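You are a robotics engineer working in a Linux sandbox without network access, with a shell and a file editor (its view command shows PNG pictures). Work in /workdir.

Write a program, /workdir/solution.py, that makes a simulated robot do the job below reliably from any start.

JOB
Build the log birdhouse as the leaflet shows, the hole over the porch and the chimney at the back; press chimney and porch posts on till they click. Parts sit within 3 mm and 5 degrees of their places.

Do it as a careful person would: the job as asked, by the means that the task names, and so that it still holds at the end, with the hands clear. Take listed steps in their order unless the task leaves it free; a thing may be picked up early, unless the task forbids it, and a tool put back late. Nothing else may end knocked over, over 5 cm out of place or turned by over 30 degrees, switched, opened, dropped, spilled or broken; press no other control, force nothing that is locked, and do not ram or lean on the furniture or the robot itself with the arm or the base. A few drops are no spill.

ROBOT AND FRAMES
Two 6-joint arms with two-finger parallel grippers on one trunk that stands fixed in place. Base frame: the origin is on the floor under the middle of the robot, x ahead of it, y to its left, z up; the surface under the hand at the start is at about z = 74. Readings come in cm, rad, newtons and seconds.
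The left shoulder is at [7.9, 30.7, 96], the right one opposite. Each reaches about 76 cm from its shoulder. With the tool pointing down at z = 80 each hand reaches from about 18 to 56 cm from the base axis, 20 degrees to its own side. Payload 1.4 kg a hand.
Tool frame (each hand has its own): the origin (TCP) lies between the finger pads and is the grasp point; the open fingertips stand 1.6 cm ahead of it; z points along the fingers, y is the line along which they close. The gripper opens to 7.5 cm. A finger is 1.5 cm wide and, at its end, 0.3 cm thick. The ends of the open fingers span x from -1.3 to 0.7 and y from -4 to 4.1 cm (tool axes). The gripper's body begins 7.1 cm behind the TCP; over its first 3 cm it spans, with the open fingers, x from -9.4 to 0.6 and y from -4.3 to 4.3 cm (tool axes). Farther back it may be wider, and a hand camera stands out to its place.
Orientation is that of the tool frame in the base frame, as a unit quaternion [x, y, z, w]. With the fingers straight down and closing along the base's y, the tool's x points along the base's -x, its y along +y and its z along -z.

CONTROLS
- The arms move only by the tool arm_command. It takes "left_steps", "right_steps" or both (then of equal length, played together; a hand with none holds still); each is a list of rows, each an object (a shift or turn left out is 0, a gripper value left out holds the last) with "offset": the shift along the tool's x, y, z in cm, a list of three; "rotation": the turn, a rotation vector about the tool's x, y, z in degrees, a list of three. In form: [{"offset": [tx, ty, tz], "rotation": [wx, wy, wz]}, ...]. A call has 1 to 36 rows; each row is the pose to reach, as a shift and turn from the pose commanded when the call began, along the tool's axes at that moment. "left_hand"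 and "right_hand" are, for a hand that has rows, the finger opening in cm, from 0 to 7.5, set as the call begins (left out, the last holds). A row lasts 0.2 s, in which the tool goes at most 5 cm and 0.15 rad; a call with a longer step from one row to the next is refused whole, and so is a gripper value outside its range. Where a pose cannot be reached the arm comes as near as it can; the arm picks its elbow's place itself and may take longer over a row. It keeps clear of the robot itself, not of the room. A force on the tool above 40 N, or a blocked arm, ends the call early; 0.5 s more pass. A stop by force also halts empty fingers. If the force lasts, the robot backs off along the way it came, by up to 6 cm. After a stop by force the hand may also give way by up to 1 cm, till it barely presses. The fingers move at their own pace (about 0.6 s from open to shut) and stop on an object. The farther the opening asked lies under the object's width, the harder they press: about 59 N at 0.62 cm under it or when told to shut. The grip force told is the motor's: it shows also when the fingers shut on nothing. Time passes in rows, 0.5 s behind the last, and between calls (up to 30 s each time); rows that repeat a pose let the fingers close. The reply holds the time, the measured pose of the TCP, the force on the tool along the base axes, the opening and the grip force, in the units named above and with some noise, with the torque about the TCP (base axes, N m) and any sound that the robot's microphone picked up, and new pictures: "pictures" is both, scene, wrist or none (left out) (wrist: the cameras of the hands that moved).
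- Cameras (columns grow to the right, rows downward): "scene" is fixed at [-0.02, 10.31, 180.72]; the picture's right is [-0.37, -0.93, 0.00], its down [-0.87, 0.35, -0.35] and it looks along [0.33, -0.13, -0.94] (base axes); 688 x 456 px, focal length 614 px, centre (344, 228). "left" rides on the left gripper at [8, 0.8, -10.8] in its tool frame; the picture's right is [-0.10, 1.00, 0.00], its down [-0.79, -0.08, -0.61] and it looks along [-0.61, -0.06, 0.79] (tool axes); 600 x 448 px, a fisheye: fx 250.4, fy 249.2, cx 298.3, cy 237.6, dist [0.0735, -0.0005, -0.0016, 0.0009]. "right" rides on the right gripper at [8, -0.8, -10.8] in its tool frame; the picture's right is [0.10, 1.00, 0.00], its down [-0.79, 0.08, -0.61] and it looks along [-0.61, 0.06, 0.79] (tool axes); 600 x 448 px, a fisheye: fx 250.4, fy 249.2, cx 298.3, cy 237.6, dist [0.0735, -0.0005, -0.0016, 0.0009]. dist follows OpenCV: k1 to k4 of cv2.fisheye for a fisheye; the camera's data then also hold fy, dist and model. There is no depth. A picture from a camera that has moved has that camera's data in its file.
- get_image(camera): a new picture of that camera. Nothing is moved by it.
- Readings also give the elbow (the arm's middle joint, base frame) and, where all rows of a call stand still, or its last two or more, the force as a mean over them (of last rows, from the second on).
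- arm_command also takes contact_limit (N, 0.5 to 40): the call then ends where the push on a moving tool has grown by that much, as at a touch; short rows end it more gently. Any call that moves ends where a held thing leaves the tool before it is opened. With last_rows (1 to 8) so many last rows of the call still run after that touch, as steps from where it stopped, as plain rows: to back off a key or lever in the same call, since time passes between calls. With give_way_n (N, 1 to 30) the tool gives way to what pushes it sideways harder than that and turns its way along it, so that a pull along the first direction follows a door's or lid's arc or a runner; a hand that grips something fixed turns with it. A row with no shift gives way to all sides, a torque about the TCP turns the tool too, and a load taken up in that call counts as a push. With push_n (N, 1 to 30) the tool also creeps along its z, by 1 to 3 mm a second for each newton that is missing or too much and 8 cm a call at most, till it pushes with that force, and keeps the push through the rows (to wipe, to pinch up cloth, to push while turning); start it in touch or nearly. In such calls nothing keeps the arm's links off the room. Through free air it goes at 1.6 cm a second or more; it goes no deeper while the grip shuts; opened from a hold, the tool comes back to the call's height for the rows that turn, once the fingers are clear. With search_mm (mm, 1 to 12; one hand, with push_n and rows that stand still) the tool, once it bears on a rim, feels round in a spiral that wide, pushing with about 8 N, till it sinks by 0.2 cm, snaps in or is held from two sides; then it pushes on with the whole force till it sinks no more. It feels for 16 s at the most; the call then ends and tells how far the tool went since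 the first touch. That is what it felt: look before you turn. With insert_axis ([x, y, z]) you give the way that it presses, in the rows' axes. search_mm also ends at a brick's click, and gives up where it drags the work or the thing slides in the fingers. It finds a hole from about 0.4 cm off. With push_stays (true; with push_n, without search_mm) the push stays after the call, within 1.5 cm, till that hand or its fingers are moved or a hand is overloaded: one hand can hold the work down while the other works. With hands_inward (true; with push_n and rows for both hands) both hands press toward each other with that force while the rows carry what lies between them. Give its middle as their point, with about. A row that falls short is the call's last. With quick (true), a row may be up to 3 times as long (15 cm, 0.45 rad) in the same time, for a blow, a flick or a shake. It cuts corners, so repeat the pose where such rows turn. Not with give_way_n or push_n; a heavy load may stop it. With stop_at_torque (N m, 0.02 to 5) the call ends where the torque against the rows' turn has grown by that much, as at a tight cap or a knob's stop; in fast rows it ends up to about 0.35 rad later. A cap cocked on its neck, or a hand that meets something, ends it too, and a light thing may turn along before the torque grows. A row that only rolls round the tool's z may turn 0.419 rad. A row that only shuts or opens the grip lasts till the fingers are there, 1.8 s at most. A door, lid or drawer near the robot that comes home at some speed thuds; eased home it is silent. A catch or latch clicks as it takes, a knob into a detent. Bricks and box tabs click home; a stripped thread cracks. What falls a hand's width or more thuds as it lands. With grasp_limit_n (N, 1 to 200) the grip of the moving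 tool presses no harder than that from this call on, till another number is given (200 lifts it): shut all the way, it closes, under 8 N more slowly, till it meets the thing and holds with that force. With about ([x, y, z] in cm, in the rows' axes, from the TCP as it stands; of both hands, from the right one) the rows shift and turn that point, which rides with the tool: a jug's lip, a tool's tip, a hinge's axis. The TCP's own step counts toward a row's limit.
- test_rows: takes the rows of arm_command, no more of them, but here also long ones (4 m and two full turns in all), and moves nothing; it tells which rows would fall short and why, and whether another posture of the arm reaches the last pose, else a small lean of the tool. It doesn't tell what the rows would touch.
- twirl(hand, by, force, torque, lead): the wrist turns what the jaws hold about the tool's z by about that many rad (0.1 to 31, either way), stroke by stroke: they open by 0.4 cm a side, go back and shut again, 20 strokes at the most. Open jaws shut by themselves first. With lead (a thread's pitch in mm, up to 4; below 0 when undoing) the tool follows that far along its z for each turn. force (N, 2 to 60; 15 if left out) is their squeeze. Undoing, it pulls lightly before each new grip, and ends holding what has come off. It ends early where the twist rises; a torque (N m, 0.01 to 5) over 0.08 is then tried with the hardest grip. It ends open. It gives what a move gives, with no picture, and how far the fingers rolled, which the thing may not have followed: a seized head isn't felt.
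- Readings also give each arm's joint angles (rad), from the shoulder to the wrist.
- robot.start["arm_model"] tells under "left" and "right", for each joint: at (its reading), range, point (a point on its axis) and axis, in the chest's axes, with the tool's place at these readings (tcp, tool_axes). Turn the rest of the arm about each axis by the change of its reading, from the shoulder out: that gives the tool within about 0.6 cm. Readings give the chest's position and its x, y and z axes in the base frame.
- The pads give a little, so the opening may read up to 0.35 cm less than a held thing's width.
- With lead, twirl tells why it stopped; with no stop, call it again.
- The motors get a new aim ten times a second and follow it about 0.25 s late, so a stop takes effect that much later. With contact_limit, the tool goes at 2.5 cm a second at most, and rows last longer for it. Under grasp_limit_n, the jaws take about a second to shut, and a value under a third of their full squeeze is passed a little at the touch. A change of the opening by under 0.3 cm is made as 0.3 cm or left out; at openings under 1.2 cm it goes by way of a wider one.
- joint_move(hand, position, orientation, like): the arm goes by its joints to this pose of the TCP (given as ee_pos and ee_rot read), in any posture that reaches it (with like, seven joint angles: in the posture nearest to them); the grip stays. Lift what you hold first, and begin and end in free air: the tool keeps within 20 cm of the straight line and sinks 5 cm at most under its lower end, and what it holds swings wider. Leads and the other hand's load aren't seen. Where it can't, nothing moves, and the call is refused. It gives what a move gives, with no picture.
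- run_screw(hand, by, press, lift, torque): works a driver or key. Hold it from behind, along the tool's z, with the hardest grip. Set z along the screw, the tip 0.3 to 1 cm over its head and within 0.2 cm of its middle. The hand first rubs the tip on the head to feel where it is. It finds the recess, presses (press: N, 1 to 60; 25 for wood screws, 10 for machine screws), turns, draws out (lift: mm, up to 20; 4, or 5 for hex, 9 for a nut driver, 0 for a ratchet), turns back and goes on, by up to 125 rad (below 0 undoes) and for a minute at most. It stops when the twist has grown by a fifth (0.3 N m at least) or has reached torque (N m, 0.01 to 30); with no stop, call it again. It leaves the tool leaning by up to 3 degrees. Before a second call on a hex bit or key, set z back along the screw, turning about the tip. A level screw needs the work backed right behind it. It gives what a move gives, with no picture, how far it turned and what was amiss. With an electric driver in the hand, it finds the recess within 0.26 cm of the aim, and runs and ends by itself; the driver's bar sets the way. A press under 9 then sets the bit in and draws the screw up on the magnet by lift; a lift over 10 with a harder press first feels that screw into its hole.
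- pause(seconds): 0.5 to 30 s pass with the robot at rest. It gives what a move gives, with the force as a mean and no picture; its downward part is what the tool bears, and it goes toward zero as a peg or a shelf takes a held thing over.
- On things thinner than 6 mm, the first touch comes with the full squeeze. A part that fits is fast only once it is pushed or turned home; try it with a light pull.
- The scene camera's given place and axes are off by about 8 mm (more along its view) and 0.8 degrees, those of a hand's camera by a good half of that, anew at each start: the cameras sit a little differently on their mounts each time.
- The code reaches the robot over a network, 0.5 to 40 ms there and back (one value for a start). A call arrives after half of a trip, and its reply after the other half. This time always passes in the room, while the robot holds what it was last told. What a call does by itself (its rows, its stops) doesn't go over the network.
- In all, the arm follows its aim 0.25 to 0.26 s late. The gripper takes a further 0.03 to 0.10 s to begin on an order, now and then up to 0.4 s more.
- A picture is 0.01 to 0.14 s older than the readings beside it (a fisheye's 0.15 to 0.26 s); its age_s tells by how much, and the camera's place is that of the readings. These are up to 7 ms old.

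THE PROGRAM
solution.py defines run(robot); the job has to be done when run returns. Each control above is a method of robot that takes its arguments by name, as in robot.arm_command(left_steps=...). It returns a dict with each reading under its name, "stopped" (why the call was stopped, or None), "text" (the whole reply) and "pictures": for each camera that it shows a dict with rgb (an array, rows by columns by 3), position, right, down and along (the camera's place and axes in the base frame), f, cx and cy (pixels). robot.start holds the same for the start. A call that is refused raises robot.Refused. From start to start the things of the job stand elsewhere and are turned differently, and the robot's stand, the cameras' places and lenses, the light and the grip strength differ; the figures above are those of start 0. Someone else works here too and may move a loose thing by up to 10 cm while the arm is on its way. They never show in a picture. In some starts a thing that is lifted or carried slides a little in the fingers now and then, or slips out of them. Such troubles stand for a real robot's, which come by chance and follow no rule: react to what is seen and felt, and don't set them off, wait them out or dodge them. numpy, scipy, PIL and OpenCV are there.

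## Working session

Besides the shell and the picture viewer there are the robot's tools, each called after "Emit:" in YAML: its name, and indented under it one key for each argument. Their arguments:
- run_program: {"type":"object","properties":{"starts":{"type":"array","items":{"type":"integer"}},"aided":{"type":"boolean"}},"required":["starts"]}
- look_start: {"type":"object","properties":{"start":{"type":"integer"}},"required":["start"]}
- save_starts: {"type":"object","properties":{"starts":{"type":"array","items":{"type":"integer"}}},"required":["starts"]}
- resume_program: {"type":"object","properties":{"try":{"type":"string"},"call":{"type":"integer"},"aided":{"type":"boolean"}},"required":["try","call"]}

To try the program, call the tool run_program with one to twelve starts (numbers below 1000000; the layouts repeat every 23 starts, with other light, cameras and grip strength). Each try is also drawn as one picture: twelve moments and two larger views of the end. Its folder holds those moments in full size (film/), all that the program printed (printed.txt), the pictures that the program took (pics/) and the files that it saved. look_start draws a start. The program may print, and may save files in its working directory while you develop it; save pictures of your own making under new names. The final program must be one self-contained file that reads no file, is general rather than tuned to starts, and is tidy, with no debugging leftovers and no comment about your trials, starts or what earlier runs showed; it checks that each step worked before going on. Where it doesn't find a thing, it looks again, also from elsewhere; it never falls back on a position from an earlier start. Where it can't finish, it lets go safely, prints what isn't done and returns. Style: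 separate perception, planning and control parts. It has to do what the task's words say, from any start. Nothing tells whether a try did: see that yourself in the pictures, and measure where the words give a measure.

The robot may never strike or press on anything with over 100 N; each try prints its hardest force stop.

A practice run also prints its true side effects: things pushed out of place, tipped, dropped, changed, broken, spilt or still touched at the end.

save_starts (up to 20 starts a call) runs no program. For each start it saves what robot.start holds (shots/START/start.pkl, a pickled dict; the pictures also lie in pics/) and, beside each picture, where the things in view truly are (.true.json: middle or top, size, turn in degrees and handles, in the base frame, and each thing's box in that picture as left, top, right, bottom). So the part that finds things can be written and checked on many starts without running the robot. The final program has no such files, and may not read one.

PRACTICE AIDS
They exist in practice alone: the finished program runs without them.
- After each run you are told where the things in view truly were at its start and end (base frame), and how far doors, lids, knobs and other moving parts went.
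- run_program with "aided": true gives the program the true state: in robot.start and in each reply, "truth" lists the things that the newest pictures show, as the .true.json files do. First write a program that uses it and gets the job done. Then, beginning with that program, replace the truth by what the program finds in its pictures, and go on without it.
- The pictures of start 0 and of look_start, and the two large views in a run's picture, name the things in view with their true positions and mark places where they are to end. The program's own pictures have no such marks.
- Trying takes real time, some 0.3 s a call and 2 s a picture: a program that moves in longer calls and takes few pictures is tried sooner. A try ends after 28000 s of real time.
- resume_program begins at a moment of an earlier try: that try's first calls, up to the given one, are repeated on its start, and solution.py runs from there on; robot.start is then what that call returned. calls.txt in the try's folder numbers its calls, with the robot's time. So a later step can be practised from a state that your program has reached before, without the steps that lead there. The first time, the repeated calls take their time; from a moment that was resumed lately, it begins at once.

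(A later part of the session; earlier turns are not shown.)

```bash
cd /workdir; cat src/50_planning.py
```

```text
# =============================================================================
# Planning: free room, routes, grips, and places to put things
# =============================================================================

ROBOT_BODY = Shape([block(-20, 16, -43, 43, 79, 87)] + [turned([(8.5, 80), (8.5, 112)], (6, y)) for y in (30, -30)],
                   step=20)
TRANSIT_MARGIN = 1.6
HOVER = 3.5                     # height over a grip from which the hand looks and comes down
TIP = shift(-0.1, 0, -1.55)     # the TCP as seen from the middle of the fingertips


class Room:
    """What the hands keep clear of: known things, foreign ground of unknown height, and holds that failed."""

    def __init__(self, things, ground=None, failed=(), body=True):
        self.things, self.ground, self.failed, self.body = list(things), ground, failed, body

    def without(self, *things):
        return Room([thing for thing in self.things if thing not in things], self.ground, self.failed, self.body)

    def with_(self, *things):
        return Room(self.things + list(things), self.ground, self.failed, self.body)

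    def reluctance(self, model, tools):
        """Extra cost of tool poses that are much like those of failed holds."""
        costs = np.zeros(tools.shape[:-2])
        for hold in (hold for hold in self.failed if hold.model is model):
            near = norm(tools[..., :3, 3] - hold.tool[:3, 3]) < 2.5
            costs += 2.0 * near * ((tools[..., :3, :3] * hold.tool[:3, :3]).sum((-1, -2)) > 1 + 2 * np.cos(13 * DEG))
        return costs

    def clearance(self, tools, balls, limit=TRANSIT_MARGIN):
        """For each tool pose, how far its balls stay from known things and from foreign ground."""
        points = apply(tools, balls[:, :3]).reshape(-1, 3)
        radii = np.resize(balls[:, 3], len(points))
        free = np.minimum(points[:, Z] - TABLE, radii + limit)
        low, high = points.min(0) - radii.max() - limit, points.max(0) + radii.max() + limit
        if self.body and low[X] < ROBOT_BODY.high[X]:
            free = ROBOT_BODY.distance(points, free)
        for thing in self.things:
            corners = apply(thing.pose, thing.shape.corners)
            if (corners.min(0) < high).all() and (corners.max(0) > low).all():
                free = thing.shape.distance(apply(inverse(thing.pose), points), free)
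        foreign = radii + limit if self.ground is None else self.ground.from_foreign(points)
        both = np.minimum(np.stack([free, foreign], -1) - radii[:, None], limit)
        return both.reshape(tools.shape[:-2] + (len(balls), 2)).min(-2)


def hand_outline(model, opening, held=None):
    """Balls round a hand and what it holds (a thing in the tool frame), widened for their uncertainty."""
    balls = hand_balls(opening, model.mount())
    balls[:, 3] += 0.06 + 0.025 * norm(balls[:, [X, Z]] - (0, 1.6))
    if held is None:
        return balls
    points = apply(held.pose, held.shape.points[::3])
    return np.vstack([balls, np.insert(points, 3, 0.2, axis=1)])


def detours(model, tool):
    """Poses higher up, farther back or more upright than a tool pose."""
    offset = tool[:2, 3] - model.base[:2]
    inward, backward = -np.r_[unit(offset), 0], np.cross(tool[:3, Y], (0, 0, -1))
    ways = [0 * inward, 7 * inward, 15 * inward, 9 * backward, 18 * backward]
    poses = [pose(p=way + (0, 0, up)) @ tool for way in ways for up in (0.5, 3, 7, 12)]
    swing, roll = model.solve(tool)[0][[0, 5]]
    poses += [aim(np.r_[model.base[:2] - inward[:2] * out, z], swing / DEG, 20) @ spin(Z, -roll * share)
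              for out, z in ((34, 97), (42, 99), (40, 106)) for share in (0, 1)]
    return poses


def joint_line(model, first, last, step):
    """Joint angles on the straight way between two postures, about step cm apart at the hand."""
    distance, angle = gap(*model.chain([first, last])[0])
    count = int(max(distance + 12 * angle, 30 * np.abs(last - first).max()) / step) + 2
    return first + np.outer(np.linspace(0, 1, count), last - first)


def plan_route(model, room, balls, start, goal):
    """The corners, as joint angles, of a clear way between two true tool poses, or None."""
    tools = np.array([start, goal] + detours(model, start) + detours(model, goal))
    angles, reach = model.angles_for(tools)
    clear = room.clearance(tools, balls)
    needed = np.minimum(clear - 0.15, TRANSIT_MARGIN - 0.15)
    usable = (reach > 0.03) & (clear[:, 0] > 1.0) & (clear[:, 1] >= needed[:2, 1].min())
    usable[:2] = True
    angles, needed = angles[usable], needed[usable]
    lengths = norm((angles[:, None] - angles) * (1.5, 1, 1, 0.7, 0.7, 0.4)) + 0.2
    checked = set()
    while True:
        total, parents = dijkstra(lengths, indices=1, return_predecessors=True)
        if np.isinf(total[0]):
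            return None
        path = [0]
        while path[-1] != 1:
            path.append(parents[path[-1]])
        for a, b in zip(path, path[1:]):
            if (a, b) not in checked:
                way = model.true_pose(model.chain(joint_line(model, angles[a], angles[b], 1.5))[0])
                if (room.clearance(way, balls) < np.minimum(needed[a], needed[b])).any():
                    lengths[a, b] = lengths[b, a] = 0
                    break
                checked.add((a, b))
        else:
            return angles[path]


class Grips:
    """The ways to hold a kind of part: tool poses in its frame, widths and costs.

    The firm ones serve for building, the makeshift ones only to fetch a part nearer.
    """

    def __init__(self, firm, makeshift=()):
        firm = list(firm)
        tools, self.widths, self.costs = map(np.array, zip(*firm, *makeshift))
        self.tools, self.firm = tools @ TIP, np.arange(len(tools)) < len(firm)
        self.costs[~self.firm] += 2.5


def tips_at(x, y, lowest, yaw, pitch):
    """The fingertips over a point, with their lower corner at a height."""
    return aim((x, y, lowest + 0.47 * abs(np.sin(pitch * DEG))), yaw, pitch)


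def grips_along(places, lowest, width, yaw=0):
    """Grips from above on the sides of a part that runs along its x, or at a yaw to that."""
    for place, pitch in itertools.product(places, range(-20, 60, 5)):
        yield spin(Z, yaw * DEG) @ tips_at(place, 0, lowest, 0, pitch), width, 0.4 * abs(place) + ((pitch - 15) / 35) ** 2


def grips_on_log_end(shape):
    """One finger goes into a notch, the other beyond the log's end."""
    for end, pitch in itertools.product((1, -1), (10, 25, 35, 45, 50)):
        yield tips_at(end * (shape.high[X] - 0.6), 0.15, 0.6, 90, pitch), 1.2, 0.5


def grips_on_roof_peg():
    for yaw, pitch in itertools.product(range(0, 360, 30), (20, 35, 50)):
        yield tips_at(0, CHIMNEY_Y, RIDGE + 0.25, yaw, pitch) @ shift(-0.2), 0.6, 0.0


def grips_on_stub(height, width, depth):
    """Grips on a small upright part; laid on its side, it is met at a pitch 90 degrees less."""
    for pitch in range(40, 75, 5):
        yield aim((0, 0, height), 0, pitch) @ shift(z=depth), width, ((pitch - 55) / 15) ** 2


def grips_on_lying_stub(shape):
    """Grips along a small lying part, a little skew to it, and from end to end."""
    length, width = shape.high[Z], 2 * shape.high[X]
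    upright = shift(z=0.45 * length) @ spin(Y, -np.pi / 2)
    for pitch in (0, 20, 35, 44, 49):
        for way, skew in itertools.product((0, 180), (0, 18, -18, 35, -35)):
            tips = tips_at(0, 0, -0.36 * width, way + skew, pitch)
            yield upright @ tips, width + abs(skew) / 22, (skew / 20) ** 2 - 2
        for way in (1, -1):
            yield upright @ tips_at(0.05 * length, way * pitch / 120, -0.38 * width, way * 90, pitch), length, 0.0


def grips_on_dowels():
    for x, y, z in itertools.product((DOWEL_X, -DOWEL_X), (DOWEL_Y, -DOWEL_Y), (6.5, 9.9)):
        for yaw, pitch in itertools.product(range(0, 360, 30), (15, 35, 50)):
            yield tips_at(x, HOUSE_Y + y, z, yaw, pitch) @ shift(0.1, 0, 0.2), 0.6, 0.3 * (z - 6.5)


LONG_GRIPS = Grips(grips_along((0, 1, -1, 2, -2), -0.6, 2.0), grips_on_log_end(LONG_SHAPE))
SHORT_GRIPS = Grips(grips_along((0, 1, -1), -0.6, 2.0), grips_on_log_end(SHORT_SHAPE))
GABLE_GRIPS = Grips(grips_along((0.3,), 5.0, 1.6))
GRIPS = {
    FLOOR: Grips(grips_on_dowels()),
    LONG_PLAIN: LONG_GRIPS, LONG_GREEN: LONG_GRIPS, SHORT_PLAIN: SHORT_GRIPS, SHORT_GREEN: SHORT_GRIPS,
    FRONT_GABLE: GABLE_GRIPS, BACK_GABLE: GABLE_GRIPS,
    ROOF: Grips(itertools.chain(*(grips_along((0.3, -0.7), 8.75, 1.8, yaw) for yaw in (90, -90))), grips_on_roof_peg()),
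    CHIMNEY: Grips(grips_on_stub(1.55, 2.5, 0.6), grips_on_lying_stub(CHIMNEY_SHAPE)),
    POST: Grips(grips_on_stub(2.2, 1.6, 0.24), grips_on_lying_stub(POST_SHAPE)),
}


def reach_costs(model, tools, rise):
    """How awkward tool poses are for an arm, also when raised; infinite where it can't get."""
    costs = np.full(tools.shape[:-2], np.inf)
    likely = (tools[..., Z, Z] < -0.35) & (norm(tools[..., :2, 3] - model.base[:2]) < 76)
    angles, reach = model.angles_for(tools[likely])
    reach = np.minimum(reach, model.angles_for(raised(tools[likely], rise))[1])
    fine = (reach > 0.05) & (angles[:, 2] < 140 * DEG)
    costs[likely] = np.where(fine, 0.12 / np.maximum(reach, 0.05) + 0.15 * (angles[:, 4:] ** 2).sum(1), np.inf)
    return costs


class Hold:
    """One arm's hand on a part at one place."""

    def __init__(self, model, thing, tool, width, opening, cost):
        self.model, self.thing, self.tool = model, thing, tool
        self.width, self.opening, self.cost = width, opening, cost

    @property
    def grip(self):
        return inverse(self.thing.pose) @ self.tool


def find_holds(models, room, thing, rise=HOVER, only=None, grips=None):
    """The best clear hold for each arm and grip, keyed by both; the room includes the thing."""
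    grips, holds, only = grips or GRIPS[thing.kind], {}, only and set(only)
    poses = thing.pose @ thing.kind.symmetries
    tools = poses[:, None] @ grips.tools
    for model in models:
        costs = reach_costs(model, tools, rise) + room.reluctance(model, tools)
        if only is not None:
            costs[:, [(model, index) not in only for index in range(len(grips.costs))]] = np.inf
        for width in np.unique(grips.widths):
            which = np.argwhere(np.isfinite(costs) & (grips.widths == width))
            for spare, penalty in ((1.7, 0), (1.2, 0.3), (0.8, 1.0)):
                if not len(which):
                    break
                way = raised(tools[tuple(which.T)], np.linspace(0, rise, int(rise / 3) + 2)[:, None])
                clear = room.clearance(way, hand_outline(model, width + spare), 1.0).min(0)
                for (side, index), (known, foreign) in zip(which, clear):
                    cost = costs[side, index] + penalty + 4 * max(0.15 - known, 0) + 0.7 * (1 - foreign)
                    best = holds.get((model, index))
                    if known > 0 and (best is None or cost < best.cost):
                        holds[model, index] = Hold(model, thing.at(poses[side]), tools[side, index], width,
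                                                   width + spare, cost)
                which = which[(clear[:, 0] < 0.15) & (clear[:, 0] > -0.6)]
    return holds


class Move:
    """Takes a part with one hold and sets it down elsewhere with the same grip."""

    def __init__(self, thing, take, give, cost):
        self.thing, self.take, self.give, self.cost = thing, take, give, cost


def direct_move(thing, takes, gives):
    costs = GRIPS[thing.kind].costs
    moves = [Move(thing, take, gives[key], take.cost + gives[key].cost + costs[key[1]])
             for key, take in takes.items() if key in gives]
    return min(moves, key=lambda move: move.cost, default=None)


def clear_grips(model, things, thing, rise, grips):
    """Grip numbers and tool poses that fit on a thing among others, whatever the arm can reach."""
    rows = []
    tools = (thing.pose @ thing.kind.symmetries)[:, None] @ grips.tools
    for width in np.unique(grips.widths):
        which = np.argwhere((tools[..., Z, Z] < -0.35) & (grips.widths == width))
        if len(which):
            way = raised(tools[tuple(which.T)], np.linspace(0, rise, 3)[:, None])
            clear = Room(things + [thing], body=False).clearance(way, hand_outline(model, width + 1.2), 0.5)
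            rows += list(which[clear.min(0)[:, 0] > 0.02])
    sides, indices = np.array(rows, int).reshape(-1, 2).T
    return indices, tools[sides, indices]


def travel_costs(model, tools, rise):
    """Reach costs that also rule out a wrist or a camera too near the robot's body."""
    costs, balls = reach_costs(model, tools, rise), hand_outline(model, 2.0)
    fine = np.isfinite(costs)
    if fine.any():
        bulk = balls[balls[:, 3] > 2.3]
        clear = ROBOT_BODY.distance(apply(tools[fine], bulk[:, :3]).reshape(-1, 3), 10).reshape(-1, len(bulk)) - bulk[:, 3]
        costs[fine] += np.where(clear.min(1) > 1.5, np.maximum(4 - clear.min(1), 0), np.inf)
    return costs


def footprint(thing, spacing=1.5):
    """Points that cover the ground under a thing."""
    corners = apply(thing.pose, thing.shape.corners) * (1, 1, 0)
    outline = corners[ConvexHull(corners[:, :2]).vertices]
    rim = np.vstack([np.linspace(a, b, int(norm(b - a) / spacing) + 1, endpoint=False)
                     for a, b in zip(outline, np.roll(outline, 1, axis=0))])
    rim = rim[np.unique((rim / 0.6).round(), axis=0, return_index=True)[1]]
    return np.vstack([rim] + [rim[::2] + share * (rim.mean(0) - rim[::2]) for share in (0.35, 0.7)])


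class Spots:
    """The free places on the table for a part, and what it costs each arm and grip to get there."""

    def __init__(self, models, room, thing, keep_off, grips):
        rest, ground = rest_of(thing), room.ground
        places = itertools.product(np.arange(ground.near_edge + 2, 60, 2.5), np.arange(-46, 50, 2.5), [TABLE])
        yaws = np.arange(0, np.pi if thing.kind in LOGS + GABLES else 2 * np.pi, 30 * DEG)
        flats = pose(turn(Z, yaws)[:, None], np.array(list(places))).reshape(-1, 4, 4)
        points = apply(flats, footprint(thing.at(rest)))
        field = np.minimum(ground.field(room.without(thing).things + list(keep_off)), ground.foreign)
        free = np.minimum(ground.lookup(field, points).min(1), points[..., X].min(1) - ground.near_edge + 1.8)
        chosen = np.flatnonzero(free > 1.3)
        chosen = np.random.default_rng(len(chosen)).permutation(chosen)[:700]
        self.things = [thing.at(flat @ rest) for flat in flats[chosen]]
        self.crowding = 0.6 * np.maximum(3 - free[chosen], 0)
        indices, tools = clear_grips(models[0], [], thing.at(raised(rest, TABLE)), 0.0, grips)
        tools = flats[chosen] @ raised(tools, -TABLE)[:, None]
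        self.costs = {}
        for model in models:
            for index, costs in zip(indices, travel_costs(model, tools, HOVER)):
                self.costs[model, index] = np.minimum(costs, self.costs.get((model, index), np.inf))
        self.grip_costs = grips.costs

    def cheapest(self, ends):
        """For each spot, the least cost of a move between it and one of the ends: costs keyed like holds."""
        options = [self.costs[key] + self.grip_costs[key[1]] + cost for key, cost in ends.items() if key in self.costs]
        return np.min(options + [np.full(len(self.things), np.inf)], axis=0) + self.crowding


REGRIP = 3.0                    # cost of setting a part down and taking it again


def plan_stopover(models, room, thing, takes, gives, keep_off=()):
    """The first move of the cheapest way to the gives by way of the table; without gives, just out of the way."""
    spots, others = Spots(models, room, thing, keep_off, GRIPS[thing.kind]), room.without(thing)
    if not spots.things:
        return None
    if gives:
        last = spots.cheapest({key: hold.cost for key, hold in gives.items()}) + REGRIP
        onward = np.minimum(last, spots.cheapest({key: (c + last).min() for key, c in spots.costs.items()}) + REGRIP)
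    else:
        last, onward = None, 0.03 * norm(np.array([spot.middle for spot in spots.things]) - thing.middle)
    total, moves = spots.cheapest({key: hold.cost for key, hold in takes.items()}) + onward, []
    poses = np.array([spot.pose for spot in spots.things])
    for _ in range(25):
        best = total.argmin()
        if np.isinf(total[best]) or len(moves) == 3:
            break
        spot = spots.things[best]
        holds = find_holds(models, others.with_(spot), spot, only=[*takes, *gives])
        move, rest = direct_move(thing, takes, holds), onward[best]
        if gives and rest == last[best]:
            second = direct_move(spot, holds, gives)
            rest = second.cost + REGRIP if second else np.inf
        if move and np.isfinite(rest):
            move.cost += rest + spots.crowding[best]
            moves.append(move)
        distance, angle = gap(poses, spot.pose)
        total[(distance < 4) & (angle < 0.6)] = np.inf
    return min(moves, key=lambda move: move.cost, default=None)


def present_grip(held, width):
    return Grips([(inverse(TIP @ held.pose), width, 0.0)])


def hold_as_it_is(model, room, held, width, goal, rise):
    """The hold that puts the part in the hand at a goal without a new grip, or None."""
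    return find_holds([model], room.with_(goal), goal, rise, grips=present_grip(held, width)).get((model, 0))


def plan_put_down(model, room, held, width, tool):
    """A hold that puts the part in the hand on a free spot not far off, or None."""
    spots = Spots([model], room, held.at(tool @ held.pose), (), present_grip(held, width))
    costs = spots.cheapest({(model, 0): 0.0}) + [0.03 * norm(spot.middle - tool[:3, 3]) for spot in spots.things]
    order = np.argsort(costs)[:min(np.isfinite(costs).sum(), 60)]
    holds = (hold_as_it_is(model, room, held, width, spots.things[index], HOVER) for index in order)
    return min(itertools.islice(filter(None, holds), 6), key=lambda hold: hold.cost, default=None)


def firm_holds(models, room, goal, rise):
    firm = itertools.product(models, np.flatnonzero(GRIPS[goal.kind].firm))
    return find_holds(models, room.with_(goal), goal, rise, only=list(firm))


def plan_unblocking(models, room, loose, target, is_free):
    """A move that takes away a loose part which keeps the hands from a target."""
    near = [thing for thing in loose if thing is not target and norm(thing.middle - target.middle) < 25]
    near.sort(key=lambda thing: norm(thing.middle - target.middle) - 2 * thing.middle[Z])
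    culprits = [thing for thing in near if is_free(room.without(thing))]
    for thing in culprits or (near if is_free(room.without(*near)) else []):
        zone = target.at(target.pose)
        zone.shape = Shape([block(-9, 9, -9, 9, -9, 9)], step=20)
        move = plan_stopover(models, room, thing, find_holds(models, room, thing), {}, [zone, thing])
        if move:
            return move
    return None


def plan_delivery(models, room, candidates, goal, rise):
    """The next move that brings one of the candidates toward a goal, and whether it gets there."""
    gives = firm_holds(models, room, goal, rise)
    if not gives:
        return None, False
    takes = {thing: find_holds(models, room, thing) for thing in candidates}
    direct = min(filter(None, (direct_move(thing, takes[thing], gives) for thing in candidates)),
                 key=lambda move: move.cost, default=None)
    if direct and direct.cost < 4 + REGRIP:
        return direct, True
    graspable = sorted((t for t in candidates if takes[t]), key=lambda t: min(h.cost for h in takes[t].values()))
    stopovers = (plan_stopover(models, room, thing, takes[thing], gives, [goal]) for thing in graspable)
    stopover = next(filter(None, stopovers), None)
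    if direct and (stopover is None or direct.cost < stopover.cost + 1):
        return direct, True
    return stopover, False


def floor_way(start, goal, count=9):
    """Poses of the floor as it slides to a goal, or to each of several; it turns mostly toward the end."""
    shares = np.linspace(0, 1, count).reshape((-1,) + (1,) * (goal.ndim - 2))
    yaws = heading(start) + heading(inverse(start) @ goal) * shares ** 1.5
    return pose(turn(Z, yaws), start[:3, 3] + shares[..., None] * (goal[..., :3, 3] - start[:3, 3]))


def in_floors_way(way, thing, spare=0.9):
    """Whether a loose thing is where the floor slides, or crowds the place where it stops."""
    local = apply(inverse(way), footprint(thing, 3.0))
    beside = norm(np.maximum(np.abs(local[..., :2]) - FLOOR.hull.high[:2], 0)).min(-1)
    wanted = 2.5 * spare if thing.middle[Z] > TABLE + 2 else 0.0
    return (beside.min(0) < np.minimum(spare, beside[0] - 0.1)) | (beside[-1] < wanted)


def house_before(seat, floor_pose):
    """The floor and what is built on it by the time that a seat is due."""
    return [Thing(FLOOR, floor_pose)] + [earlier.on(floor_pose) for earlier in SEATS[:SEATS.index(seat)]]


def last_seat(kind):
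    return [seat for seat in SEATS if seat.kind is kind][-1]


def seat_costs(models, floors, seat, loose):
    """For each pose of the floor, the cost of the best way to fill a seat, with a change of hands if need be."""
    base, grips = shift(z=TABLE), GRIPS[seat.kind]
    indices, tools = clear_grips(models[0], house_before(seat, base), seat.on(base), seat.entry, grips)
    lying_there = Thing(seat.kind, base @ seat.kind.rests[0][0])
    usable = np.flatnonzero(np.isin(indices, clear_grips(models[0], [], lying_there, 0.0, grips)[0]) & grips.firm[indices])
    directions = np.c_[tools[usable, :3, Z] / 0.17, tools[usable, :3, X] / 0.5].round()
    usable = usable[np.unique(directions, axis=0, return_index=True)[1]]
    tools, best = floors[:, None] @ raised(tools[usable], -TABLE), np.full(len(floors), np.inf)
    for model in models:
        far = [model.outward * thing.middle[Y] < -10 for thing in loose if thing.kind is seat.kind]
        costs = travel_costs(model, tools, seat.entry + 2) + grips.costs[indices[usable]]
        best = np.minimum(best, costs.min(1, initial=np.inf) + (REGRIP + 1) * np.mean(far or [0]))
    return best


def rank_sites(models, ground, floor, loose, seats):
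    """Places for the floor from which the arms reach all the seats, and their costs."""
    places = np.array(list(itertools.product(np.arange(32, 55, 2), np.arange(-16, 17, 2), [TABLE])))
    yaws = heading(floor.pose) + np.arange(-180, 180, 12) * DEG
    sites = np.concatenate([floor.pose[None], pose(turn(Z, yaws)[:, None], places).reshape(-1, 4, 4)])
    distance, angle = gap(floor.pose, sites)
    costs = np.r_[-2 * REGRIP, np.zeros(len(sites) - 1)] + 0.1 * distance + 3 * angle
    outline = footprint(Thing(FLOOR, pose()), 4.0)
    costs[1:][apply(sites[1:], outline)[..., X].min(1) < ground.near_edge - 1] = np.inf
    for number, seat in enumerate(sorted(seats, key=lambda seat: not seat.clicks)):
        if number == min(2, len(seats) - 1):
            way = floor_way(floor.pose, sites)
            foreign = ground.lookup(ground.foreign, apply(way, outline)).min(-1)
            costs[foreign.min(0) < np.minimum(1.0, foreign[0] - 0.1)] = np.inf
            costs += (REGRIP + 1) * sum(in_floors_way(way, thing) for thing in loose)
        keep = np.argsort(costs)[:min(np.isfinite(costs).sum(), 5000 if number < 3 else 1000 if number < 7 else 300)]
        if not len(keep):
            break
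        sites, costs = sites[keep], costs[keep] + seat_costs(models, sites[keep], seat, loose)
    return sites, costs


def choose_site(models, room, house, seats):
    """Where the floor should stand, and which loose parts have to make way first; None if nowhere."""
    loose, best = room.without(*house).things, (np.inf, None)
    sites, costs = rank_sites(models, room.ground, house[0], loose, seats)
    holds = {}
    for thing in loose:
        later = [other for other in loose if PARTS.index(other.kind) > max(PARTS.index(thing.kind), len(LOGS) - 1)]
        holds[thing] = list(find_holds(models, Room([thing] + later, room.ground), thing).values())
    graspable = functools.cache(lambda thing: bool(find_holds(models, room, thing)))

    def walled_in(thing, site):
        walls = Room(house_before(last_seat(thing.kind), site))
        return norm(thing.middle - site[:3, 3]) < 35 and holds[thing] and not any(
            walls.clearance(hold.tool[None], hand_outline(hold.model, hold.opening))[0, 0] > 0.9
            for hold in holds[thing])

    for index in np.argsort(costs)[:40]:
        if costs[index] < best[0]:
            way = floor_way(house[0].pose, sites[index])
            movers = [thing for thing in loose if in_floors_way(way, thing)]
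            walled = [thing for thing in loose if thing not in movers and walled_in(thing, sites[index])]
            cost = costs[index] + (REGRIP + 1) * len(walled) + 20 * sum(not graspable(t) for t in movers + walled)
            best = min(best, (cost, (sites[index], movers + walled)), key=lambda option: option[0])
    return best[1]


def plan_slide(models, room, house, goal):
    """The hold on a dowel with which an arm slides the floor farthest toward a goal, and the floor's poses."""
    floor, best = house[0], (np.inf, None, None)
    way, loose = floor_way(floor.pose, goal, 17), room.without(*house)
    for hold in find_holds(models, room, floor, rise=DOWEL_TOP - 4).values():
        tools = way @ hold.grip
        costs = reach_costs(hold.model, tools, DOWEL_TOP - 4)
        count = int(np.cumprod(np.isfinite(costs)).sum())
        if count > 2:
            cost = hold.cost + costs[:count].max() + 0.8 * (len(way) - count) + 0.3 * (tools[0, Z, 3] - TABLE)
            cost += 0.1 * np.abs(np.cross(unit(goal[:3, 3] - floor.pose[:3, 3]), tools[0, :3, 3] - floor.pose[:3, 3])[Z])
            if cost < best[0] and loose.clearance(tools[:count], hand_outline(hold.model, hold.opening))[:, 0].min() > 0.3:
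                best = cost, hold, way[:count]
    return best[1:]


def look_poses(model, room, target, distance):
    """Clear tool poses whose camera has a point in full view, the most convenient first."""
    bearing = np.arctan2(*(target - model.base)[1::-1]) / DEG
    angles = np.array(list(itertools.product(range(-100, 101, 20), range(-15, 76, 15), (-25, 0, 25))))
    tools = np.array([aim((0, 0, 0), bearing + yaw, pitch, lean) for yaw, pitch, lean in angles])
    cameras = tools @ model.mount()
    rays = cameras[:, :3, :3] @ unit(np.array([0, -0.4, 1]))
    tools[:, :3, 3] = target - distance * rays - cameras[:, :3, 3]
    costs = reach_costs(model, tools, 0.0) + 3 * (1 + rays[:, Z])
    order = np.argsort(costs)[:np.isfinite(costs).sum()]
    if not len(order):
        return []
    clear = room.clearance(tools[order], hand_outline(model, WIDEST))
    return list(tools[order[(clear > 1.5).all(1)]])
```

```bash
cd /workdir; cat src/60_control.py; cat dev/hooks.py; cat dev/lib.py
```

```text
# =============================================================================
# Control: moving one arm
# =============================================================================

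def eased(count):
    """Shares of a way that starts and ends softly."""
    shares = np.arange(1, count + 1) / count
    return shares * shares * (3 - 2 * shares)


class Arm:
    """Turns true tool poses into rows for one arm, and reports what it feels and sees."""

    def __init__(self, robot, side):
        self.robot, self.side, self.reply = robot, side, robot.start
        self.model = ArmModel(robot.start, side)
        self.commanded, self.trim = self.read, np.eye(4)
        self.held, self.grip_width, self.parked = None, 0.0, False

    @property
    def read(self):
        return read_pose(self.reply, self.side)

    @property
    def tool(self):
        return self.model.true_pose(self.read)

    @property
    def opening(self):
        return self.reply[self.side + "_width"]

    @property
    def grips_something(self):
        return self.opening > 0.5 * self.grip_width

    @property
    def squeezes(self):
        return self.reply[self.side + "_grasp_force"] > 5

    def _rows(self, commands):
        twists = to_twist(inverse(self.commanded) @ np.array(commands))
        return {self.side + "_steps": [{"offset": t[:3].tolist(), "rotation": (t[3:] / DEG).tolist()} for t in twists]}

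    def play(self, commands, opening=None, **options):
        """Sends poses as the arm reads them; raises Trouble if the arm is stopped on the way."""
        if opening is not None:
            options[self.side + "_hand"] = float(min(opening, WIDEST))
        for first in range(0, len(commands), 36):
            part = commands[first:first + 36]
            self.reply = self.robot.arm_command(**self._rows(part), **options)
            self.commanded = part[-1]
            if self.reply["stopped"] or "out of reach" in self.reply["text"]:
                self.commanded = self.read
                raise Trouble(f"the {self.side} arm stopped: {self.reply['stopped'] or 'out of reach'}")

    def can_follow(self, corners):
        """Asks the robot whether it can pass through these postures."""
        postures = np.vstack([joint_line(self.model, a, b, 25)[1:] for a, b in zip(corners, corners[1:])])
        try:
            return "fall short" not in self.robot.test_rows(**self._rows(self.model.chain(postures[:36])[0]))["text"]
        except self.robot.Refused:
            return True

    def follow(self, corners, opening=None):
        """Travels through postures, easing into and out of each, and comes to rest."""
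        commands, last = [], self.model.solve(self.commanded)[0]
        for corner in corners[1:]:
            for count in itertools.count(3):
                way = self.model.chain(last + np.outer(np.r_[0, eased(count)], corner - last))[0]
                distance, angle = gap(way[:-1], way[1:])
                if distance.max() < 4.0 and angle.max() < 0.135:
                    break
            commands, last = commands + list(way[1:]), corner
        self.trim = np.eye(4)
        self.play(commands + commands[-1:] * 2, opening)

    def glide(self, tool, step=0.35, rest=1, opening=None, **options):
        """Goes straight to a true tool pose, step cm in each row."""
        goal = self.model.chain(self.model.angles_for(tool)[0])[0] @ self.trim
        distance, angle = gap(self.commanded, goal)
        count = int(max(distance, 10 * angle) / step) + 1
        self.play(list(between(self.commanded, goal, np.arange(1, count + 1) / count)) + [goal] * rest, opening, **options)

    def learn_lag(self):
        """From now on, glides make up for how far the arm rests off its command."""
        self.trim = inverse(self.read) @ self.commanded

    def settle(self, tool, tolerance=0.05):
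        """Glides to a pose and nudges the soft joints till they are there."""
        self.glide(tool)
        for _ in range(5):
            miss = to_twist(inverse(self.tool) @ tool)
            if norm((tool[:3, 3] - self.tool[:3, 3]) * (1, 1, 0.5)) < tolerance and norm(miss[3:]) < 0.4 * DEG:
                break
            self.trim = self.trim @ from_twist(miss)
            self.glide(tool, rest=0)

    def slide(self, tools):
        """Moves through true tool poses, easing in and out, about 3 cm a second."""
        way = self.model.chain(self.model.angles_for(tools)[0])[0] @ self.trim
        distance, angle = gap(way[:-1], way[1:])
        places = eased(int((distance.sum() + 15 * angle.sum()) / 0.6) + 3) * (len(way) - 1.001)
        self.play([between(way[int(p)], way[int(p) + 1], [p % 1])[0] for p in places])

    def press_down(self, force):
        """Presses straight down, feeling for the peg if need be; tells whether a click was heard."""
        axis = (-self.commanded[Z, :3]).tolist()
        self.reply = self.robot.arm_command(**self._rows([self.commanded] * 8), push_n=force, search_mm=3,
                                            insert_axis=axis)
        self.commanded, self.trim = self.read, np.eye(4)
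        return "click" in self.reply["text"]

    def stand_still(self):
        """Takes the present pose as the command, so that the arm presses on nothing."""
        self.trim = np.eye(4)
        self.play([self.commanded] * 3)

    def set_opening(self, opening):
        self.play([self.commanded] * 2, opening)

    def look(self):
        return View(self.model, self.reply, self.robot.get_image(camera=self.side)["pictures"][self.side])


# ---------------- development hooks (not part of the final program) ----------------
import pickle, time, traceback, os, sys
np.set_printoptions(precision=2, suppress=True, linewidth=200)
_LOG = open('log.txt', 'w'); _S = dict(calls=0, t=0.0, views=0, truth={})
def _log(*a): print(f"[{_S['calls']} {_S['t']:.0f}s]", *a, file=_LOG, flush=True)
_SHARED = {k.name: k for k in PARTS + [FLOOR]}; _SHARED.update({k.name + '.shape': k.shape for k in PARTS + [FLOOR]}); _SHARED.update({f'seat{i}': s for i, s in enumerate(SEATS)})
class _P(pickle.Pickler):
    def persistent_id(self, o):
        if isinstance(o, _Robot): return 'robot'
        if isinstance(o, (Kind, Shape, Seat)): return next((n for n, v in _SHARED.items() if v is o), None)
class _U(pickle.Unpickler):
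    def find_class(self, m, n): return globals()[n] if n in globals() and not m.startswith('numpy') else super().find_class(m, n)
    def persistent_load(self, n): return _S.get('robot') if n == 'robot' else _SHARED[n]
def _dump(o, name):
    import types; m = sys.modules.setdefault(__name__, types.ModuleType(__name__)); m.__dict__.update({k: v for k, v in globals().items() if isinstance(v, type)})
    with open(name, 'wb') as f: _P(f).dump(o)
class _Robot:
    def __init__(self, r): self.r, self.start, self.Refused = r, r.start, r.Refused
    def __getattr__(self, name):
        def call(**k):
            _S['calls'] += 1
            out = getattr(self.r, name)(**k); _S['t'] = out.get('t', _S['t'])
            if name == 'get_image' and out.get('truth'): _S['truth'] = out['truth']; pickle.dump(out['truth'], open(f"t{_S['calls']:04d}.pkl", 'wb'))
            if name == 'arm_command':
                side = 'left' if 'left_steps' in k else 'right'
                extra = [l for l in out['text'].split('\n') if not l.startswith(('left', 'right', 't:', 'chest', 'time'))]
                opts = {a: b for a, b in k.items() if not a.endswith('_steps')}
                if out['stopped'] or opts or extra: _log('   cmd', side, len(k[side + '_steps']), opts, 'w', out[side + '_width'], 'F', out[side + '_ft_force'], out['stopped'] or '', ' | '.join(extra)[:400])
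            return out
        return call
def _wrap(cls, name, before=None, after=None):
    f = getattr(cls, name)
    def g(self, *a, **k):
        if before: before(self, *a, **k)
        r = f(self, *a, **k)
        if after: after(self, r, *a, **k)
        return r
    setattr(cls, name, g)
def _wrapf(name, after):
    f = globals()[name]
    def g(*a, **k):
        t = time.process_time(); r = f(*a, **k); after(r, time.process_time() - t, *a, **k); return r
    globals()[name] = g
def _tw(A, B): return np.r_[B[:3, 3] - A[:3, 3], Rotation.from_matrix(B[:3, :3] @ A[:3, :3].T).as_rotvec() / DEG]
def _look(arm, v):
    _S['views'] += 1; b = _S.get('b'); s = {k: x for k, x in v.__dict__.items() if k not in ('tones', '_colours', 'rgb', 'open')}
    _dump(dict(view=s, held=arm.held, house=b.house, loose=b.loose), f"v{_S['calls']:04d}.pkl"); _log('   look', arm.side, v.tool[:3, 3])
_wrap(Arm, 'look', after=_look)
def _moved(arm, r, tool, *a, **k):
    if not _S.get('in'): _log('     glide miss', _tw(tool, arm.tool), 'F', arm.reply[arm.side + '_ft_force'])
_wrap(Arm, 'glide', after=_moved)
def _s0(arm, *a): _S['in'] = _S['calls']
def _s1(arm, r, tool, *a): n = _S['calls'] - _S.pop('in'); _log('     settle', n, _tw(tool, arm.tool))
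_wrap(Arm, 'settle', _s0, _s1)
_wrapf('sight_part', lambda f, t, v, th, o: _log(f'   part {th.kind.name} sup {f.support:.2f}/{f.count}', _tw(th.pose, f.pose), f'{t:.1f}s'))
_wrapf('sight_held', lambda f, t, v, h: _log(f'   held sup {f.support:.2f}/{f.count}', to_twist(inverse(v.tool) @ f.pose @ inverse(h.pose)) * np.r_[1, 1, 1, [1 / DEG] * 3], f'{t:.1f}s'))
_wrapf('sight_house', lambda f, t, v, h, *a: _log(f'   house sup {f.support:.2f}/{f.count}', _tw(h[0].pose, f.pose), f'{t:.1f}s')) if 'sight_house' in globals() else 0
_wrapf('find_parts', lambda r, t, v, w, k: _log('  find', len(v), 'views', {k.name: n for k, n in w.items()} if len(w) < 4 else len(w), 'found', len(r[0]), 'doubt', [(x.kind.name, x.middle[:2].round().tolist(), round(float(x.support), 2)) for x in r[1][:3]], f'{t:.1f}s'))
_wrapf('choose_site', lambda r, t, m, room, h, s: _log('  site', h[0].pose[:2, 3], round(heading(h[0].pose) / DEG), '->', r and (r[0][:2, 3], round(heading(r[0]) / DEG), [x.kind.name for x in r[1]]), f'{t:.1f}s'))
def _hold(h): return f"{h.model.side} {h.thing.middle[:2].round(1)} pitch {np.degrees(np.arcsin(-h.tool[2, 0])):.0f} w{h.width:.1f}/{h.opening:.1f} c{h.cost:.1f}"
_wrap(Builder, 'pick', lambda b, t, h: _log(' pick', t.kind.name, _hold(h)))
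_wrap(Builder, 'set_down', lambda b, a, h: _log(' set_down', _hold(h)))
_wrap(Builder, 'insert', lambda b, a, s, h: _log(' insert', SEATS.index(s), _hold(h)))
_wrap(Builder, 'look_at', lambda b, p, *a, **k: _log(' look_at', p, a))
_wrap(Builder, 'slide_floor', lambda b, s: _log(' slide'))
_wrap(Builder, 'note', lambda b, s, f, *a: _log(f'   SEAT {SEATS.index(s)} sup {f.support:.2f}/{f.count}', np.array(a), _tw(s.on(b.floor.pose).pose, f.pose)))
_wrapf('misfit', lambda r, t, *a: _log('   misfit', np.array(r)))
def _ckpt(b):
    _log('STEP', 20 - len(b.todo)); _dump((b, _S['calls']), f"ck{_S['calls']:04d}.pkl")
_wrap(Builder, 'step', _ckpt)
_init = Trouble.__init__
def _trouble(self, *a): Exception.__init__(self, *a); _log('TROUBLE', type(self).__name__, *a)
Trouble.__init__ = _trouble
_binit = Builder.__init__
def _builder(self, robot):
    if RESUME:
        b, _S['calls'] = _U(open(RESUME, 'rb')).load(); self.__dict__.update(b.__dict__)
    else: _binit(self, robot)
    _S['b'] = self
Builder.__init__ = _builder
_bear = Builder.get_bearings
Builder.get_bearings = lambda self: None if RESUME else _bear(self)
_run = run
def run(robot):
    _S['robot'] = _Robot(robot)
    try: _run(_S['robot'])
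    except Exception:
        _log(traceback.format_exc()); print(traceback.format_exc()[-600:])
    b = _S['b']; _log('END todo', len(b.todo)); print('todo', len(b.todo), 'calls', _S['calls'], 'cpu', round(time.process_time()))
import glob,os,pickle,sys,time
for _f in sorted(glob.glob('/workdir/src/[0-9]*.py')): exec(compile(open(_f).read(),_f,'exec'),globals())
np.set_printoptions(precision=2,suppress=True,linewidth=170)
def draw(view,things,sc=2,col=(255,0,255),crop=None):
    im=cv2.resize(view.rgb[...,::-1],None,fx=sc,fy=sc,interpolation=cv2.INTER_CUBIC)
    for t in things:
        e=Edges.of(view,[t],[o for o in things if o is not t])
        for u in view.project(apply(t.pose,e.points)): cv2.circle(im,tuple(int(round(x*16)) for x in (u+.5)*sc-.5),10,col,-1,cv2.LINE_AA,4)
    return im
def zoom(view,P,half,things=(),n=380,gamma=1):
    z=unit(P-view.eye); x=unit(np.cross(z,[0,0,1])); y=np.cross(z,x); d=norm(P-view.eye)
    g=(np.arange(n)+.5)/n*2*half-half; W=P+g[None,:,None]*x+g[:,None,None]*y; im=sample(np.ascontiguousarray(view.rgb[...,::-1]),view.project(W),cv2.INTER_CUBIC)
    if gamma!=1: im=((im/255.)**gamma*255).astype(np.uint8)
    for t in things:
        e=Edges.of(view,[t],[o for o in things if o is not t]); Q=apply(t.pose,e.points)-view.eye; Q=Q*(d/(Q@z))[:,None]
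        for u in (np.c_[Q@x,Q@y]+half)/(2*half)*n-.5: cv2.circle(im,tuple(int(round(a*16)) for a in u),11,(255,0,255),-1,cv2.LINE_AA,4)
    return im
def grid(ims,cols,out='/tmp/m1.png',scale=1):
    ims=list(ims)+[np.zeros_like(ims[0])]*(-len(ims)%cols); M=np.vstack([np.hstack(ims[i:i+cols]) for i in range(0,len(ims),cols)])
    cv2.imwrite(out,M if scale==1 else cv2.resize(M,None,fx=scale,fy=scale,interpolation=cv2.INTER_AREA))
def yaw_of(M): return np.degrees(np.arctan2(M[1,0],M[0,0]))
def topview(things,bg=None,sc=4,extra=(),text=''):
    lo=np.array([12,-64]); im=np.full((68*sc,124*sc,3),60,np.uint8) if bg is None else cv2.resize(bg,(124*sc,68*sc))[::-1,::-1].copy()
    def px(P): return np.c_[(60-P[:,1])*sc,(80-P[:,0])*sc].round().astype(np.int32)
    for t,f in [(t,1) for t in things]+[(t,0) for t in extra]:
        c={GREEN:(80,200,80),BRIGHT:(255,255,255)}.get(t.kind.colour,(80,80,220) if t.kind is CHIMNEY else (120,180,230))
        h=cv2.convexHull(px(apply(t.pose,t.shape.corners)))
        cv2.fillConvexPoly(im,h,c) if f else cv2.polylines(im,[h],True,(255,0,255),1)
        if t.kind is FLOOR:
            for u in px(apply(t.pose,np.array([(*p,0) for p in PORCH_PEGS]))): cv2.circle(im,tuple(int(x) for x in u),3,(0,0,0) if f else (255,0,255),-1)
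    cv2.putText(im,text,(3,68*sc-5),0,.5,(0,255,255),1)
    return im
RUNS={int(r.split('start')[1]):r for r in ['010_start%d'%k for k in(0,1,2,3,5,10,13,20)]+['011_start%d'%k for k in(4,6,7,8,9,11,12,14)]}
_SHARED = {k.name: k for k in PARTS + [FLOOR]}; _SHARED.update({k.name + '.shape': k.shape for k in PARTS + [FLOOR]}); _SHARED.update({f'seat{i}': s for i, s in enumerate(SEATS)})
class _U(pickle.Unpickler):
    def find_class(self, m, n): return globals()[n] if n in globals() and not m.startswith('numpy') else super().find_class(m, n)
    def persistent_load(self, n): return None if n == 'robot' else _SHARED[n]
def loadp(p): return _U(open('/workdir/runs/'+p,'rb')).load()
def vlist(run): return sorted(int(os.path.basename(f)[1:5]) for f in glob.glob(f'/workdir/runs/{run}/v[0-9]*.pkl'))
def loadv(run,n):
    d=loadp(f'{run}/v{n:04d}.pkl'); vs=vlist(run); pics=sorted(glob.glob(f'/workdir/runs/{run}/pics/*_left.png')+glob.glob(f'/workdir/runs/{run}/pics/*_right.png'),key=lambda f:int(os.path.basename(f).split('_')[0]))
    v=View.__new__(View); v.__dict__.update(d['view']); f=pics[len(pics)-len(vs)+vs.index(n)]; assert v.model.side in f
    v.rgb=np.ascontiguousarray(cv2.imread(f)[...,::-1]); red, green, blue = np.moveaxis(v.rgb.astype(np.float32), 2, 0)
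    v.tones=cv2.GaussianBlur(np.dstack([(red + green + blue) / 3, red - blue, 1.5 * green - 0.75 * (red + blue)]),(0,0),0.6); v._colours=None; v.open=v._open_pixels()
    return v,d['held'],d['house'],d['loose']
def drawfit(fit,sc=2,extra=()):
    e=fit.edges[0]; view=e.view
    im=cv2.resize(view.rgb[...,::-1],None,fx=sc,fy=sc,interpolation=cv2.INTER_CUBIC)
    for f in (fit,*extra):
        e=f.edges[0]; e.search(f.relative(e),2); a=e.agreement(f.relative(e))
        for u,g in zip(view.project(apply(f.pose,e.points)),a): cv2.circle(im,tuple(int(round(x*16)) for x in (u+.5)*sc-.5),16,(255,255,0) if g>.5 else (255,0,255),-1,cv2.LINE_AA,4)
    return im
def renew(house):
    f=house[0].at(level(house[0])); return [f]+[s.on(f.pose) for s in SEATS[:len(house)-1]]
```

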